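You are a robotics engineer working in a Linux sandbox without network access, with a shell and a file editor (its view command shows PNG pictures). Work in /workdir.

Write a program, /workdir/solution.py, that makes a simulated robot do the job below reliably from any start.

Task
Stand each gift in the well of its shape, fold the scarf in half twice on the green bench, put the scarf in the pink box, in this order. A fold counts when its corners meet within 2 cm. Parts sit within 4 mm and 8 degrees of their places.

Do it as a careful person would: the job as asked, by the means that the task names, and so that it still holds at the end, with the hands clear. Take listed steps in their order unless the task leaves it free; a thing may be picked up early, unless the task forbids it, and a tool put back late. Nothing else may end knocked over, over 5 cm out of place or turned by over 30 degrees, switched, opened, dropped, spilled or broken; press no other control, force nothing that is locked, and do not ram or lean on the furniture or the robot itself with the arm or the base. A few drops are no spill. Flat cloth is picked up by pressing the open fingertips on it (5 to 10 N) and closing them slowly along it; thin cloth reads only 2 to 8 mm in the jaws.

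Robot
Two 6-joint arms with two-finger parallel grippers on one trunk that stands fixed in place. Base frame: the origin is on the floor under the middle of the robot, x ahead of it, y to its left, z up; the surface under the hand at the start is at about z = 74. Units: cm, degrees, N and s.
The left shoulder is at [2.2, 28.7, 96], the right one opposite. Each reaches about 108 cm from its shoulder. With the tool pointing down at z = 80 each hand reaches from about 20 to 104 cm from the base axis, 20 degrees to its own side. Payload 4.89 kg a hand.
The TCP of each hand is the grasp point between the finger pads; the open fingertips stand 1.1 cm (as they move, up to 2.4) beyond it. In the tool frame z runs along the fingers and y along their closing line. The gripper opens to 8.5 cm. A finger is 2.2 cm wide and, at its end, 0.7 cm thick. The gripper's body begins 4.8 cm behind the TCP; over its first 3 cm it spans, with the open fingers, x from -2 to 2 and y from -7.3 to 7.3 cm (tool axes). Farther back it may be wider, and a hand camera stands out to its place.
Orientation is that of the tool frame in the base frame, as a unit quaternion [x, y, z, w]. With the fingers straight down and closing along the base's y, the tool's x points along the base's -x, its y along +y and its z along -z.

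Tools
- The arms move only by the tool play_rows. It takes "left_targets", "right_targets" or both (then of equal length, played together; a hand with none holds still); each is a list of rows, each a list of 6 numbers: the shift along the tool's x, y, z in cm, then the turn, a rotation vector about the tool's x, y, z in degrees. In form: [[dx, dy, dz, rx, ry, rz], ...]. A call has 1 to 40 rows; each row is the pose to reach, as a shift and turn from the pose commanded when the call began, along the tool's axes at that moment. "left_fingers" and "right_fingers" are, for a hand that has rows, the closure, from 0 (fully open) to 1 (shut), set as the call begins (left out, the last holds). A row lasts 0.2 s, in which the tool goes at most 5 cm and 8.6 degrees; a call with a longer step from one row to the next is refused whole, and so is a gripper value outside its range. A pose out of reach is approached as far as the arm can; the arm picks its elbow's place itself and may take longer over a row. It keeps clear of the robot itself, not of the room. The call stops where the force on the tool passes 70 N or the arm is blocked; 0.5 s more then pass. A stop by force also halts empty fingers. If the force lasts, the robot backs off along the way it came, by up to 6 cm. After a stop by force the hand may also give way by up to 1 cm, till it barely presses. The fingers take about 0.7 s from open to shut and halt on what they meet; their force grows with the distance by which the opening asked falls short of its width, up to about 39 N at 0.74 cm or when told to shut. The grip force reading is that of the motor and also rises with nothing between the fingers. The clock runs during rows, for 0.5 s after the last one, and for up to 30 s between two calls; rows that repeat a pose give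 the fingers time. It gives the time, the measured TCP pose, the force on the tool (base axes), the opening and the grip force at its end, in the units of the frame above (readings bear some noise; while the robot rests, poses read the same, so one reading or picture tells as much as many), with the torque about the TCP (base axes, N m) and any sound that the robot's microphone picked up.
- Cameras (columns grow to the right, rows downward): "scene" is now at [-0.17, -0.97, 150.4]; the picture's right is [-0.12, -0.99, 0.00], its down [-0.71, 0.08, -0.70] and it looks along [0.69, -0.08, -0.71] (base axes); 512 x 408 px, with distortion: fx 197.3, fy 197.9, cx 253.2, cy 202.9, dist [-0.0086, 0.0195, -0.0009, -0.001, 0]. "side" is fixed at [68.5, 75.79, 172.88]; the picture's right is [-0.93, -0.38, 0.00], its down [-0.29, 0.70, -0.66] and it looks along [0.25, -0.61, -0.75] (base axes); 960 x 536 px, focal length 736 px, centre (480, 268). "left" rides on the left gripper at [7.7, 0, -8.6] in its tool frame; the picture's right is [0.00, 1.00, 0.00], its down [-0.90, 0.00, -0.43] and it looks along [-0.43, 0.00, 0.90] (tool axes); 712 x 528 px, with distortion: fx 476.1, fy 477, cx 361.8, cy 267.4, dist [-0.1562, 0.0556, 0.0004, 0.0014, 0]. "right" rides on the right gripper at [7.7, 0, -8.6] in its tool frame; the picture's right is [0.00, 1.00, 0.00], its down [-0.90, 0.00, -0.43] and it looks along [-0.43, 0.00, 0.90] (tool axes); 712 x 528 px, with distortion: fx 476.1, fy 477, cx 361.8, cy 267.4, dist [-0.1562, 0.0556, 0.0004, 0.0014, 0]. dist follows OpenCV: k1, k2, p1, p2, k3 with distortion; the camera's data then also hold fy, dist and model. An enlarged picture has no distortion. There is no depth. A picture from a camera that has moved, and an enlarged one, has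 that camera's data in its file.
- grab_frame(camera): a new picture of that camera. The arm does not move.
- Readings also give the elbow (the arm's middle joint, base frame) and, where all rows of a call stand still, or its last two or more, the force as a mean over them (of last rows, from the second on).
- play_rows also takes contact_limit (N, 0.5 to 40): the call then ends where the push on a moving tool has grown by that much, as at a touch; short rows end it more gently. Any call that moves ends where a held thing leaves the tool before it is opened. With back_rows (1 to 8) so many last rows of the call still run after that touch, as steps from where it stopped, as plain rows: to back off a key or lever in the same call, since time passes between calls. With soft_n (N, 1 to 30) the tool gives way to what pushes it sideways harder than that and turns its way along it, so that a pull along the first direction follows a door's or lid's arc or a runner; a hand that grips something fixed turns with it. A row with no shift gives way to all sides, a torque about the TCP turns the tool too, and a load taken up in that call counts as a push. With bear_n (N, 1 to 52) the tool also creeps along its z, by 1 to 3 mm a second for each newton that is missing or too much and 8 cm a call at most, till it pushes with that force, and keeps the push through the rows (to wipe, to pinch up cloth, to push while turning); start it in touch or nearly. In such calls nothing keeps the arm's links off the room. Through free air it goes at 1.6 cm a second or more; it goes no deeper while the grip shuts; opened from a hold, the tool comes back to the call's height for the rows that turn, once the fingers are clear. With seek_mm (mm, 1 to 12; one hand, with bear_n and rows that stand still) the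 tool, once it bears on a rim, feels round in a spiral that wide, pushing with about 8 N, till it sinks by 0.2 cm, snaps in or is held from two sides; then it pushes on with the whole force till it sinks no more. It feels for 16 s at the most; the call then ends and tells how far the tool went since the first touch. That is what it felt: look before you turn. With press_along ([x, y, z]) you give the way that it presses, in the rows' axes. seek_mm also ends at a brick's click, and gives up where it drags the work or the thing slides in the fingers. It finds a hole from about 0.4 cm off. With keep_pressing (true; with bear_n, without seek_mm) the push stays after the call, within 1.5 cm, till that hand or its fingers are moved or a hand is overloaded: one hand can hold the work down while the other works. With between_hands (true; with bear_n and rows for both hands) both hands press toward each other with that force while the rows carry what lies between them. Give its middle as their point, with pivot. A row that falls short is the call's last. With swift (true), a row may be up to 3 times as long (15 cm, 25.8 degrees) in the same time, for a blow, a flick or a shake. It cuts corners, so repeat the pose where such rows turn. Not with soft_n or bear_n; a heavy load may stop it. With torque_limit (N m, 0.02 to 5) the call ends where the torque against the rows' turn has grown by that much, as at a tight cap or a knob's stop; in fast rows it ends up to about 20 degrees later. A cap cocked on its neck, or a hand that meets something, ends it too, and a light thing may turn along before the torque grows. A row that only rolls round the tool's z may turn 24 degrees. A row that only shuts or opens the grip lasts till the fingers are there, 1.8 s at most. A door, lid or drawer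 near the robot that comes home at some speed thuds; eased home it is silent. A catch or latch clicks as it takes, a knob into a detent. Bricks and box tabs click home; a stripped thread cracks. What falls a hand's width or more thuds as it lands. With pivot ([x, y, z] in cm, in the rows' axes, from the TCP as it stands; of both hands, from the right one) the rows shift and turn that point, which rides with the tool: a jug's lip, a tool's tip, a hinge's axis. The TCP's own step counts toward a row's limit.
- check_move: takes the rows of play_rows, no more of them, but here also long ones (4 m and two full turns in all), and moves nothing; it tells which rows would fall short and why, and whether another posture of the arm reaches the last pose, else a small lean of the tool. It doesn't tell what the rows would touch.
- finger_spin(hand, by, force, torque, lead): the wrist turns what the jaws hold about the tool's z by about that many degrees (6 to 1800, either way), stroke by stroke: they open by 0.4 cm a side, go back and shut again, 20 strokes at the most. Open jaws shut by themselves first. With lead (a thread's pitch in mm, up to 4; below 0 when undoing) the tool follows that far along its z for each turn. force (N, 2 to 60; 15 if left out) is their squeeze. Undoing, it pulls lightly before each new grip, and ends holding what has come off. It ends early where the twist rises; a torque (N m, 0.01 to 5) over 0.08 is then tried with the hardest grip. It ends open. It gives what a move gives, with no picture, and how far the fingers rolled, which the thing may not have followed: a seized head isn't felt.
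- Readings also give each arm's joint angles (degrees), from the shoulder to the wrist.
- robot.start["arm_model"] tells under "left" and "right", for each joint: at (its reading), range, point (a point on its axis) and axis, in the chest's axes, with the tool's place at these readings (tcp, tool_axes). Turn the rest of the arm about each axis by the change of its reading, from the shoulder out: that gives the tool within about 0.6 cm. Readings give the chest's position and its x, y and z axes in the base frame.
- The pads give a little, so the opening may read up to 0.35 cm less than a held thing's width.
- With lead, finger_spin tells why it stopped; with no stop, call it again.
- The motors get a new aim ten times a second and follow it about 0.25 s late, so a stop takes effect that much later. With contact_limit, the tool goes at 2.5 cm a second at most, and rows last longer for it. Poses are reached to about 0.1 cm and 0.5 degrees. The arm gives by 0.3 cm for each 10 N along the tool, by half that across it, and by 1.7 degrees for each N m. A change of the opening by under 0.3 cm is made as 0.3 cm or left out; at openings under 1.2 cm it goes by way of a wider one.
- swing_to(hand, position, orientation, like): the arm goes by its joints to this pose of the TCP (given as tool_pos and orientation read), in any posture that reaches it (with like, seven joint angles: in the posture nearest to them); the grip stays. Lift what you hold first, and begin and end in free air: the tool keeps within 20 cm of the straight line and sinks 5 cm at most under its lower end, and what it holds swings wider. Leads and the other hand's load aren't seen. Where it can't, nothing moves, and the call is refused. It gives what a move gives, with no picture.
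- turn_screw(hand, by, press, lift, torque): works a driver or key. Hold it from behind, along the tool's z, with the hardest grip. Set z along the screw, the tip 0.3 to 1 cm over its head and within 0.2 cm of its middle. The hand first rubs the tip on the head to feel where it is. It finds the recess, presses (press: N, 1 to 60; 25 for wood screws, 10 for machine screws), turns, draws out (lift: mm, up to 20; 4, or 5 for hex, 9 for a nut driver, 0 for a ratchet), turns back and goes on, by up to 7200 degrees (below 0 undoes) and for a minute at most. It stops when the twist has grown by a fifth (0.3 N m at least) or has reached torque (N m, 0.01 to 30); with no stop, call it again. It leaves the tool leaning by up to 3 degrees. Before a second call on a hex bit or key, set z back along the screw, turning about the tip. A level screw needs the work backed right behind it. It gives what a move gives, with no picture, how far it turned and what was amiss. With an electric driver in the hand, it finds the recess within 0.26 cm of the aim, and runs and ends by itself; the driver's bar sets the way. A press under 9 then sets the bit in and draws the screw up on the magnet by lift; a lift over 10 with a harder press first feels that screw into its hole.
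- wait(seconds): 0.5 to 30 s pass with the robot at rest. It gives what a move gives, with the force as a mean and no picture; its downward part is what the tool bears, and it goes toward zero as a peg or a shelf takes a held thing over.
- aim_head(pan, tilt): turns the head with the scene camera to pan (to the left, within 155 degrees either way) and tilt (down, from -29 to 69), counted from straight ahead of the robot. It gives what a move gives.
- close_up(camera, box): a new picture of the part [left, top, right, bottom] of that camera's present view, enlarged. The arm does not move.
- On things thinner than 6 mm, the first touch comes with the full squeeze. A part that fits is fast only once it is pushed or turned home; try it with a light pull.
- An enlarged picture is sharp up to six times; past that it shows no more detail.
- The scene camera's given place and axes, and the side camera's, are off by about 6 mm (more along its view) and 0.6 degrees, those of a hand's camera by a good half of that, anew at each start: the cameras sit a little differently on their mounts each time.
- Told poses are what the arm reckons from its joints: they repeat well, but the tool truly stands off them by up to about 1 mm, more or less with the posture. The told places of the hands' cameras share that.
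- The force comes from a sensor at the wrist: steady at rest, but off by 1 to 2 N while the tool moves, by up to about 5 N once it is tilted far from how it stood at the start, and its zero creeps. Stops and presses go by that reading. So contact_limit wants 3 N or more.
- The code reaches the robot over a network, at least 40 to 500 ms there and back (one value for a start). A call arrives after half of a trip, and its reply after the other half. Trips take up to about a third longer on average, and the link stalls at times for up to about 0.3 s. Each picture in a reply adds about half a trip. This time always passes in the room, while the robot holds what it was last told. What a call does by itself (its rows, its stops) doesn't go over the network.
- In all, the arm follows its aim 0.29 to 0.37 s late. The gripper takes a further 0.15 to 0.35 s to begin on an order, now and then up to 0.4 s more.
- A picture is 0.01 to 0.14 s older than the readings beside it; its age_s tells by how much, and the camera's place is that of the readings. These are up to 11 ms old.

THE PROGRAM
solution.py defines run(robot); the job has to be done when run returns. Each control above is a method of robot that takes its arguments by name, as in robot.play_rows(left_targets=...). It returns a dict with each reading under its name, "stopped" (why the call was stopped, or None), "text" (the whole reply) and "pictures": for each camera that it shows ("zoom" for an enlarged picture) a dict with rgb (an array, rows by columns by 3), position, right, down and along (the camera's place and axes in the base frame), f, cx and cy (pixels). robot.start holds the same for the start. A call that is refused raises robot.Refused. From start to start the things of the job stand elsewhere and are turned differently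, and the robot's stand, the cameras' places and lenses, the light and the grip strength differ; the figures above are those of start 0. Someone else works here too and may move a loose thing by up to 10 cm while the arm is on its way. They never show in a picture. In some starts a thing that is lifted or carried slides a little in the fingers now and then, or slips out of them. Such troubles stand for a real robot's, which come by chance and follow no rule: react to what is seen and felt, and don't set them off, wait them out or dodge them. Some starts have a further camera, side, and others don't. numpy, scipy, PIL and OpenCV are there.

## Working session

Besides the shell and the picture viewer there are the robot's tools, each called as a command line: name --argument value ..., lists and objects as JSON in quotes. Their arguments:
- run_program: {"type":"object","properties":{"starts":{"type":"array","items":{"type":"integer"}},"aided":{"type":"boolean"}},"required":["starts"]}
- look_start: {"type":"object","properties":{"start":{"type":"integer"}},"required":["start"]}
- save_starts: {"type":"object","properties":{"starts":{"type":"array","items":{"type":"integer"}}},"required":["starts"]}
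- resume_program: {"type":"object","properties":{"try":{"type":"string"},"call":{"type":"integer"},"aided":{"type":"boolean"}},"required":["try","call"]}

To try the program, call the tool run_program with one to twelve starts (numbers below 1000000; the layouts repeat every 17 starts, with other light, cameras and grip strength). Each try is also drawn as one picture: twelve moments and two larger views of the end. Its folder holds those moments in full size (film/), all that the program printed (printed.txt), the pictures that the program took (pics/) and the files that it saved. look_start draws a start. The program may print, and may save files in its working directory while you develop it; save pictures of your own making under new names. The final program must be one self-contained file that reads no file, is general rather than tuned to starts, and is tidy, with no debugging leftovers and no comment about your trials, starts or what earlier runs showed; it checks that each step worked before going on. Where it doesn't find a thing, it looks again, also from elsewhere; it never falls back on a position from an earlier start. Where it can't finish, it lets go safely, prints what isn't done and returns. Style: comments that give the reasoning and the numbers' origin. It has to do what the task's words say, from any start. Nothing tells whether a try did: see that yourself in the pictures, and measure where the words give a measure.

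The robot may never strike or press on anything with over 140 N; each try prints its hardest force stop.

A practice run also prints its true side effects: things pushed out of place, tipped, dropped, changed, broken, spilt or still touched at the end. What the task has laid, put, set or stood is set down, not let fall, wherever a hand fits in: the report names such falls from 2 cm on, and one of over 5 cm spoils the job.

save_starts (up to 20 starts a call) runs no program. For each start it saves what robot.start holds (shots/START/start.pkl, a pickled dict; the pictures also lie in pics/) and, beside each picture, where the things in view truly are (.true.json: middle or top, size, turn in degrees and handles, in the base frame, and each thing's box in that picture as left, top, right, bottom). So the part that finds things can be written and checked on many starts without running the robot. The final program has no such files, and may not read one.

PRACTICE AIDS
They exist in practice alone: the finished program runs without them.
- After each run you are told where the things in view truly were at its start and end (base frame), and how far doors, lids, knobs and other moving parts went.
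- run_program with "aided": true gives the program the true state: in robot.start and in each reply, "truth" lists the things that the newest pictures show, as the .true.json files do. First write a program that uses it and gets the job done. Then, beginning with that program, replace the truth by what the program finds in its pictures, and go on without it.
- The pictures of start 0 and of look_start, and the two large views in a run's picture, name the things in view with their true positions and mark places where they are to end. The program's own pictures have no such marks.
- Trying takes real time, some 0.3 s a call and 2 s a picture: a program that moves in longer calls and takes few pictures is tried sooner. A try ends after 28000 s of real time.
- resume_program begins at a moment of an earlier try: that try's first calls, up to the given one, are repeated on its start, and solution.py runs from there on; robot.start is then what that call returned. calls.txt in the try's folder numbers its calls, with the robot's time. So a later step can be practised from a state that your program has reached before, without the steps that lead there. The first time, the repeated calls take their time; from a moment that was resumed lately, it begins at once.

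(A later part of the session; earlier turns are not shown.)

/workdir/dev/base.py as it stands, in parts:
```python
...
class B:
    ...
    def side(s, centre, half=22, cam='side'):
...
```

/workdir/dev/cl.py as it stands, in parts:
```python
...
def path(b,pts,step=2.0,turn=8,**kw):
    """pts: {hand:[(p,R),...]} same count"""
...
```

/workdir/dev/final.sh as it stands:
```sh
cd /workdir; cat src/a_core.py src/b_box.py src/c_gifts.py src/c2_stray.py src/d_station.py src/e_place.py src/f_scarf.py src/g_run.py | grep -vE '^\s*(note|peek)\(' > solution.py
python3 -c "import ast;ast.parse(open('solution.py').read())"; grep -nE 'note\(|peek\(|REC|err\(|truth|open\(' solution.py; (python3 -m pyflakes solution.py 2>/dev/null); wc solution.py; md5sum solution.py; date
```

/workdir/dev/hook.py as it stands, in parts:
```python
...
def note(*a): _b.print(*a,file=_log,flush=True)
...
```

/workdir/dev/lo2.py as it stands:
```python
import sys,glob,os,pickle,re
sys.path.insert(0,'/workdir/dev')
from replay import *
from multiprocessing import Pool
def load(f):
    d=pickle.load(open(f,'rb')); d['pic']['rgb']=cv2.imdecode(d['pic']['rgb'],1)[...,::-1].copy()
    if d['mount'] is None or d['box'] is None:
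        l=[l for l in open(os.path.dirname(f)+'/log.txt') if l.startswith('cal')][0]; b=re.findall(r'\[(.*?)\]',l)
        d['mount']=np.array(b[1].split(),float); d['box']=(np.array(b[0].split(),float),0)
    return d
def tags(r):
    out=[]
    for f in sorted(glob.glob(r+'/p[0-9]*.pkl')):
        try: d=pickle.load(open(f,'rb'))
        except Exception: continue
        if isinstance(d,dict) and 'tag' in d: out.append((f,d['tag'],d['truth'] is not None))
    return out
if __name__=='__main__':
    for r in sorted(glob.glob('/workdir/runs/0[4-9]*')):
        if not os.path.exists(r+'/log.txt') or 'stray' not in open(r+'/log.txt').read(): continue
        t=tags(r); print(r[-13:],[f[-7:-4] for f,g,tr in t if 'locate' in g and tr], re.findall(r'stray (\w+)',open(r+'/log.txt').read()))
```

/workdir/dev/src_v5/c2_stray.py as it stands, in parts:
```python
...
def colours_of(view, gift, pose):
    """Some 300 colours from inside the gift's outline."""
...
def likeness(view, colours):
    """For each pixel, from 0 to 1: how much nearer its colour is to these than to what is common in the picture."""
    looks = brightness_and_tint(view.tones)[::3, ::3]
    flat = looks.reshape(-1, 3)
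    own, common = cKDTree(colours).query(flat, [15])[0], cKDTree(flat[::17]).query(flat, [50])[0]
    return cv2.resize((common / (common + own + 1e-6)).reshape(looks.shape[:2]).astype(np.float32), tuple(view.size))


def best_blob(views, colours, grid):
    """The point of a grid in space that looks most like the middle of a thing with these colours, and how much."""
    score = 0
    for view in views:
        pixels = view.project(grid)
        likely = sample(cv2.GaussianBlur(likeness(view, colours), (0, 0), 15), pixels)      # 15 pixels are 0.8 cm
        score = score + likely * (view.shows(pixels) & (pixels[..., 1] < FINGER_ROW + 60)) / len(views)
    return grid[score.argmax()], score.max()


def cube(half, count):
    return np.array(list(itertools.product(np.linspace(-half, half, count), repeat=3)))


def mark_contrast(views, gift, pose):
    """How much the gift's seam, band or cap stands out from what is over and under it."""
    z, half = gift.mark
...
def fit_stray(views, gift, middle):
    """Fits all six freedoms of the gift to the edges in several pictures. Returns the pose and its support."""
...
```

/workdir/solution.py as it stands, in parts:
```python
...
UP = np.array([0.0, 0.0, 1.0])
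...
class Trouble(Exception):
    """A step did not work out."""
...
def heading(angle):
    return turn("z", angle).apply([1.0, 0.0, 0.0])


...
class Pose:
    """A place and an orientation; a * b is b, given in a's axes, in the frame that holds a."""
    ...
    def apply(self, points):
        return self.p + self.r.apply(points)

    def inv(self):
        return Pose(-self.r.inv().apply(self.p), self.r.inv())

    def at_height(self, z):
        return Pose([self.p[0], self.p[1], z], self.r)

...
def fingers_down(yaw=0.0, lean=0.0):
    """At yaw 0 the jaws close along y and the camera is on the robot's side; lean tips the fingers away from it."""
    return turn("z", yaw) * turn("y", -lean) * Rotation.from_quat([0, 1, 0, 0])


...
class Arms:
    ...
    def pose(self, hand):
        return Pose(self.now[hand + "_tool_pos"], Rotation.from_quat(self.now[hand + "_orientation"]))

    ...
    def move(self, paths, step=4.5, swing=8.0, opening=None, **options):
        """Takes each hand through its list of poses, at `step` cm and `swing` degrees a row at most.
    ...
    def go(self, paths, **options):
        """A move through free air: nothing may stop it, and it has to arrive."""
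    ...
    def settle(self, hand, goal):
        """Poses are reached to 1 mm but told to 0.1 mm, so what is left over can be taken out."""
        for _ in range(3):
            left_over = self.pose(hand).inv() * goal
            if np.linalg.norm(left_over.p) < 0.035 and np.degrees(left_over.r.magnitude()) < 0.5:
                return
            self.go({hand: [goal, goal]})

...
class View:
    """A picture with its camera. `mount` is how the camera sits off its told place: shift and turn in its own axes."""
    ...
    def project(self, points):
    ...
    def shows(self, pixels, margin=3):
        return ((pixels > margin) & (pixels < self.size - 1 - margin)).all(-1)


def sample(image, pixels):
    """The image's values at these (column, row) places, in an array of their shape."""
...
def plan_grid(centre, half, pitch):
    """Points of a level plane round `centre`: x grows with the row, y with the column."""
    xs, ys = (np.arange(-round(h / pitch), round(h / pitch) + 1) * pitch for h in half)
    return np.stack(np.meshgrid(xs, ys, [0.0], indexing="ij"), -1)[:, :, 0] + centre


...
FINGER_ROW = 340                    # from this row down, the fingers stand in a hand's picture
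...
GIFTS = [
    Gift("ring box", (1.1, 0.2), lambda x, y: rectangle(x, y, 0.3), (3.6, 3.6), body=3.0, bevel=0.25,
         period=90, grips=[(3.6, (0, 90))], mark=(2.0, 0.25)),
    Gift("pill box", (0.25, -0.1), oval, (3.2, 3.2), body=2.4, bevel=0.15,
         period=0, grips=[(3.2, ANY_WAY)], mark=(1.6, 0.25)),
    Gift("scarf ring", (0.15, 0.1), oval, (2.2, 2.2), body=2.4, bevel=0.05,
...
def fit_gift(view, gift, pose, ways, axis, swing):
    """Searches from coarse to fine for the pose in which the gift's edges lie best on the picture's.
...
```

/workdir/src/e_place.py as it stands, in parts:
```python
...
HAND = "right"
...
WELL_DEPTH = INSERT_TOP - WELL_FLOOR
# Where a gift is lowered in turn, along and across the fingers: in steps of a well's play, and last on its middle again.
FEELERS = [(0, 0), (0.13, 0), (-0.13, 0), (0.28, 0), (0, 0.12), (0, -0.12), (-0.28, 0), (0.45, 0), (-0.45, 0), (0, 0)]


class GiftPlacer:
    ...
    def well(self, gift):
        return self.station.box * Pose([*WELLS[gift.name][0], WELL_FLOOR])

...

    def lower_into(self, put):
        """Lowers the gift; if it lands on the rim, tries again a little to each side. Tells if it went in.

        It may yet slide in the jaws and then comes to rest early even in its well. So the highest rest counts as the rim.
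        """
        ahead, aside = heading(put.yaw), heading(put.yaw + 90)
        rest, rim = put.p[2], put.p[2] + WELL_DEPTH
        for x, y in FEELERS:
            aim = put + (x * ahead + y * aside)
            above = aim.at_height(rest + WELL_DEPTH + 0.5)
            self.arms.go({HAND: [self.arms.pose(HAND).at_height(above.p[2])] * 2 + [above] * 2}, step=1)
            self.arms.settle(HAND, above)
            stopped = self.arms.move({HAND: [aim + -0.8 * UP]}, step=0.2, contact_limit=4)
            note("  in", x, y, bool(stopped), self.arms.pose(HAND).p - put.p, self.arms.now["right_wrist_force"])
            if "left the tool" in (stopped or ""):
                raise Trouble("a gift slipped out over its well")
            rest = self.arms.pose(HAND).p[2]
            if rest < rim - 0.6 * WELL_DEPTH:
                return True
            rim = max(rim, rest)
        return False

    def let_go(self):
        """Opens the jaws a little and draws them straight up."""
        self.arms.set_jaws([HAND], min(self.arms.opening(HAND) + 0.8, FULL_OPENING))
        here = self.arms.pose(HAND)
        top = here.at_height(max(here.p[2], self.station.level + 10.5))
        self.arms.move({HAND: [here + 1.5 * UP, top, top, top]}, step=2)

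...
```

```bash
cd /workdir; python3 - <<'E'
def edit(p,pairs):
    s=open(p).read()
    for a,b in pairs:
        assert s.count(a)==1,(s.count(a),a); s=s.replace(a,b)
    open(p,'w').write(s)
s=open('src/c2_stray.py').read(); a=s.index('def best_blob'); b=s.index('def cube')
open('src/c2_stray.py','w').write(s[:a]+'''def best_blob(views, colours, grid):
    """The point of a grid in space that looks most like the middle of a thing with these colours, and how much.

    It has to look more so than what is round it, since the floor is as grey as the scarf ring.
    """
    middle = around = 0
    for view in views:
        pixels, likely = view.project(grid), likeness(view, colours)
        weight = (view.shows(pixels) & (pixels[..., 1] < FINGER_ROW + 60)) / len(views)
        middle = middle + weight * sample(cv2.GaussianBlur(likely, (0, 0), 15), pixels)         # 15 pixels are 0.8 cm
        around = around + weight * sample(cv2.blur(likely, (150, 150)), pixels)
    best = (middle - around).argmax()
    return grid[best], middle[best]


'''+s[b:])
s=open('src/e_place.py').read(); a=s.index('    def lower_into(self, put):'); b=s.index('    def let_go(self):')
open('src/e_place.py','w').write(s[:a]+'''    def lower(self, aim, start):
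        """From the height `start` over `aim`, lowers the hand till the gift rests. Returns the hand's height then."""
        above = aim.at_height(start)
        self.arms.go({HAND: [self.arms.pose(HAND).at_height(start)] * 2 + [above] * 2}, step=1)
        self.arms.settle(HAND, above)
        stopped = self.arms.move({HAND: [aim + -0.8 * UP]}, step=0.2, contact_limit=4)
        note("  in", aim.p, bool(stopped), self.arms.pose(HAND).p - aim.p, self.arms.now["right_wrist_force"])
        if "left the tool" in (stopped or ""):
            raise Trouble("a gift slipped out over its well")
        return self.arms.pose(HAND).p[2]

    def lower_into(self, put):
        """Lowers the gift; if it lands on the rim, tries again a little to each side. Tells if it went in.

        One that slides in the jaws meanwhile rests early even in its well. That shows once it rests higher elsewhere.
        """
        rests, rest = {}, put.p[2]
        high = rest + 0.4 * WELL_DEPTH          # from this height on, it rests on the rim
        for x, y in FEELERS:
            aim = put + (x * heading(put.yaw) + y * heading(put.yaw + 90))
            aim = next((tried for tried in rests if rests[tried] < high), aim)
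            rests[aim] = rest = self.lower(aim, rest + WELL_DEPTH + 0.5)
            if rest < high:
                return True
            high = max(high, rest - 0.6 * WELL_DEPTH)
        return False

'''+s[b:])
edit('src/e_place.py',[('''# Where a gift is lowered in turn, along and across the fingers: in steps of a well's play, and last on its middle again.
FEELERS = [(0, 0), (0.13, 0), (-0.13, 0), (0.28, 0), (0, 0.12), (0, -0.12), (-0.28, 0), (0.45, 0), (-0.45, 0), (0, 0)]
''','''# Where a gift is lowered in turn, in steps of a well's play: most along the jaws, as these do not centre it that way.
FEELERS = [(0, 0), (0.13, 0), (-0.13, 0), (0, 0.12), (0, -0.12), (0.28, 0), (-0.28, 0), (0.45, 0), (-0.45, 0)]
''')])
E
sh dev/final.sh; awk 'length>124' solution.py
cat > dev/lo4.py <<'E'
import sys
sys.path.insert(0,'/workdir/dev')
from lo2 import *
r='/workdir/runs/091_start5005'; t=tags(r)
h=[f for f,g,_ in t if g.startswith('approach') and f<r+'/p083'][-1]; d=load(h); v=S.View(d['pic'],d['mount']); G=S.GIFTS[2]
p,s=S.fit_gift(v,G,S.Pose([63.24,-43.84,74]),.5*S.LEVEL_WAYS,S.UP,0); col=S.colours_of(v,G,p); print(h,s)
for k,mid in ((83,(63.2,-43.9)),(86,(52,-44))):
    views=[S.View(load(f'{r}/p{j:03d}.pkl')['pic'],d['mount']) for j in range(k,k+3)]
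    layer=S.plan_grid(np.array([*mid,74.]),(13,15),.4).reshape(-1,3); grid=np.vstack([layer+z*S.UP for z in np.arange(1,4.5,.4)])
    pt,sc=S.best_blob(views,col,grid); pose,su=S.fit_stray(views,G,pt); print(pt,sc,pose.p,pose.tilt,su)
E
python3 dev/lo4.py
```

```text
 1473 10074 79986 solution.py
ebf39760d21b73abd72962e6a2463912  solution.py
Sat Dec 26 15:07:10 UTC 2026
/workdir/runs/091_start5005/p077.pkl 0.5578966
[ 65.2 -51.1  75. ] 0.5218930244445801 [ 65.71 -50.47  74.  ] 14.062933548109305 0.582893
[ 64.8 -51.2  75. ] 0.45933936039606726 [ 65.4  -50.74  73.97] 4.4207647734879885 0.4880918
```

```bash
cd /workdir; python3 - <<'E'
p='src/e_place.py'; s=open(p).read()
a="# Where a gift is lowered in turn, in steps of a well's play: most along the jaws, as these do not centre it that way.\n"
assert a in s
open(p,'w').write(s.replace(a,"# Where a gift is lowered in turn, in steps of a well's play; farthest along the pads, where the jaws do not centre it.\n"))
E
sh dev/final.sh; awk 'length>124' solution.py; python3 - <<'E'
import sys; sys.path.insert(0,'/workdir/dev')
from replay import *
G=S.GiftPlacer.__new__(S.GiftPlacer); put=S.Pose([80,0,78],S.fingers_down())
for slide in (0,.3,.5,1,1.5):
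    for off in ((0,0),(.08,0),(.2,0),(-.3,0),(0,.2),(1,1)):
        log=[]
        def lower(aim,start):
            d=put.r.inv().apply(aim.p-put.p)[:2]-off; rest=78+slide+(np.abs(d).max()>.15)
            assert not log or start>=78+slide+1.4,'dragged'
            log.append(rest-78-slide); return rest
        G.lower=lower; ok=G.lower_into(put)
        print(slide,off,ok,len(log),'WRONG' if ok and log[-1]>.1 else '',end=' | ')
    print()
E
cp solution.py dev/final_v4.py; diff dev/final_v3.py solution.py
```

```text
 1473 10073 79987 solution.py
660eef1fd893a5ce06b4bac3ca82caed  solution.py
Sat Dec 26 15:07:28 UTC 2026
0 (0, 0) True 1  | 0 (0.08, 0) True 1  | 0 (0.2, 0) True 2  | 0 (-0.3, 0) True 7  | 0 (0, 0.2) True 5  | 0 (1, 1) False 9  | 
0.3 (0, 0) True 1  | 0.3 (0.08, 0) True 1  | 0.3 (0.2, 0) True 2  | 0.3 (-0.3, 0) True 7  | 0.3 (0, 0.2) True 5  | 0.3 (1, 1) False 9  | 
0.5 (0, 0) True 7  | 0.5 (0.08, 0) True 4  | 0.5 (0.2, 0) True 2  | 0.5 (-0.3, 0) True 7  | 0.5 (0, 0.2) True 5  | 0.5 (1, 1) False 9  | 
1 (0, 0) True 7  | 1 (0.08, 0) True 4  | 1 (0.2, 0) True 2  | 1 (-0.3, 0) True 7  | 1 (0, 0.2) True 5  | 1 (1, 1) False 9  | 
1.5 (0, 0) True 7  | 1.5 (0.08, 0) True 4  | 1.5 (0.2, 0) True 2  | 1.5 (-0.3, 0) True 7  | 1.5 (0, 0.2) True 5  | 1.5 (1, 1) False 9  | 
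503a504,509
> def shuts_on(pose, width, points):
>     """Whether any of these points would come between the fingers as they shut on a thing of this width."""
>     x, y, z = pose.inv().apply(points).T
>     return ((np.abs(x) < 0.8) & (np.abs(y) < width / 2 + 0.7) & (z < tip_length(width) + 0.15)).any()
> 
> 
524,525c530,534
<     """The point of a grid in space that looks most like the middle of a thing with these colours, and how much."""
<     score = 0
---
>     """The point of a grid in space that looks most like the middle of a thing with these colours, and how much.
> 
>     It has to look more so than what is round it, since the floor is as grey as the scarf ring.
>     """
>     middle = around = 0
527,530c536,541
<         pixels = view.project(grid)
<         likely = sample(cv2.GaussianBlur(likeness(view, colours), (0, 0), 15), pixels)      # 15 pixels are 0.8 cm
<         score = score + likely * (view.shows(pixels) & (pixels[..., 1] < FINGER_ROW + 60)) / len(views)
<     return grid[score.argmax()], score.max()
---
>         pixels, likely = view.project(grid), likeness(view, colours)
>         weight = (view.shows(pixels) & (pixels[..., 1] < FINGER_ROW + 60)) / len(views)
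>         middle = middle + weight * sample(cv2.GaussianBlur(likely, (0, 0), 15), pixels)         # 15 pixels are 0.8 cm
>         around = around + weight * sample(cv2.blur(likely, (150, 150)), pixels)
>     best = (middle - around).argmax()
>     return grid[best], middle[best]
725a737,739
> WELL_DEPTH = INSERT_TOP - WELL_FLOOR
> # Where a gift is lowered in turn, in steps of a well's play; farthest along the pads, where the jaws do not centre it.
> FEELERS = [(0, 0), (0.13, 0), (-0.13, 0), (0, 0.12), (0, -0.12), (0.28, 0), (-0.28, 0), (0.45, 0), (-0.45, 0)]
733a748
>         self.losses = dict.fromkeys(GIFTS, 0)
741a757,764
>     def wanted(self):
>         """The gifts to look out for on the bench. One that was lost three times is given up."""
>         return [gift for gift in GIFTS if gift not in self.seated and gift not in self.fallen and self.losses[gift] < 3]
> 
>     def box_rim(self):
>         edges = [along_outline(rectangle(*np.subtract(BOX_SIZE, wall)), BOX_RIM, 0.5)[0] for wall in (0, 0.5)]
>         return self.station.box.apply(np.vstack(edges))
> 
744,746c767,768
<         box = self.station.box
<         points = [box.apply(along_outline(rectangle(*np.subtract(BOX_SIZE, wall)), BOX_RIM, 0.5)[0]) for wall in (0, 0.5)]
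<         return np.vstack(points + [pose.apply(gift.hull) for gift, pose in self.stands().items() if gift is not but])
---
>         others = [pose.apply(gift.hull) for gift, pose in self.stands().items() if gift is not but]
>         return np.vstack([self.box_rim()] + others)
758,764c780,784
<             for gift in GIFTS:
<                 if gift not in self.seated and gift not in self.fallen:
<                     guess = Pose(spot).at_height(box.p[2])
<                     pose, support = fit_gift(view, gift, guess, 1.5 * LEVEL_WAYS, UP, gift.period / 2)
<                     score = support - 0.5 * max(0, tint_error(view, gift, pose, bench_tint) - 0.1)
<                     if score > SURE and not by_box(pose.p):
<                         yield score, gift, pose, view
---
>             for gift in self.wanted():
>                 pose, support = fit_gift(view, gift, Pose(spot).at_height(box.p[2]), 1.5 * LEVEL_WAYS, UP, gift.period / 2)
>                 score = support - 0.5 * max(0, tint_error(view, gift, pose, bench_tint) - 0.1)
>                 if score > SURE and not by_box(pose.p):
>                     yield score, gift, pose, view
770c790
<             if len(self.stands()) == len(GIFTS):
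---
>             if all(gift in self.loose for gift in self.wanted()):
796a817
>         self.losses[gift] += 1
892a914,923
>     def lower(self, aim, start):
>         """From the height `start` over `aim`, lowers the hand till the gift rests. Returns the hand's height then."""
>         above = aim.at_height(start)
>         self.arms.go({HAND: [self.arms.pose(HAND).at_height(start)] * 2 + [above] * 2}, step=1)
>         self.arms.settle(HAND, above)
>         stopped = self.arms.move({HAND: [aim + -0.8 * UP]}, step=0.2, contact_limit=4)
>         if "left the tool" in (stopped or ""):
>             raise Trouble("a gift slipped out over its well")
>         return self.arms.pose(HAND).p[2]
> 
894,904c925,935
<         """Lowers the gift; if it lands on the rim, 1 cm high, tries again a little to each side. Tells if it went in."""
<         ahead, aside = heading(put.yaw), heading(put.yaw + 90)
<         for x, y in ((0, 0), (0.13, 0), (-0.13, 0), (0, 0.12), (0, -0.12), (0.28, 0), (-0.28, 0), (0.45, 0), (-0.45, 0)):
<             aim = put + (x * ahead + y * aside)
<             above = aim + 1.5 * UP
<             self.arms.go({HAND: [self.arms.pose(HAND).at_height(above.p[2]), above, above]}, step=1)
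<             self.arms.settle(HAND, above)
<             stopped = self.arms.move({HAND: [aim + -0.8 * UP]}, step=0.2, contact_limit=4)
<             if "left the tool" in (stopped or ""):
<                 raise Trouble("a gift slipped out over its well")
<             if self.arms.pose(HAND).p[2] < put.p[2] + 0.4:
---
>         """Lowers the gift; if it lands on the rim, tries again a little to each side. Tells if it went in.
> 
>         One that slides in the jaws meanwhile rests early even in its well. That shows once it rests higher elsewhere.
>         """
>         rests, rest = {}, put.p[2]
>         high = rest + 0.4 * WELL_DEPTH          # from this height on, it rests on the rim
>         for x, y in FEELERS:
>             aim = put + (x * heading(put.yaw) + y * heading(put.yaw + 90))
>             aim = next((tried for tried in rests if rests[tried] < high), aim)
>             rests[aim] = rest = self.lower(aim, rest + WELL_DEPTH + 0.5)
>             if rest < high:
905a937
>             high = max(high, rest - 0.6 * WELL_DEPTH)
941c973,975
<             self.carry(gift, held, self.arms.pose(HAND) + (self.free_spots(gift)[0] - (self.arms.pose(HAND) * held).p))
---
>             hand = self.arms.pose(HAND)
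>             on_rim = (hand * held).at_height(well.p[2] + WELL_DEPTH)
>             self.carry(gift, hand.inv() * on_rim, hand + (self.free_spots(gift)[0] - on_rim.p))
963c997
<         axis, middle, obstacles = pose.r.apply(UP), pose.apply(gift.middle), self.obstacles(gift)
---
>         axis, middle, obstacles, rim = pose.r.apply(UP), pose.apply(gift.middle), self.obstacles(gift), self.box_rim()
970c1004,1006
<             if 0.35 < askew < 0.94 or not depths:       # the jaws square it only from within 20 degrees
---
>             picks = [tips_at(point, rotation, width) for point in depths]
>             pick = next((pick for pick in picks if not shuts_on(pick, width, rim)), None)     # that would lift the box
>             if 0.35 < askew < 0.94 or pick is None:     # the jaws square it only from within 20 degrees
972d1007
<             pick = tips_at(depths[0], rotation, width)
```

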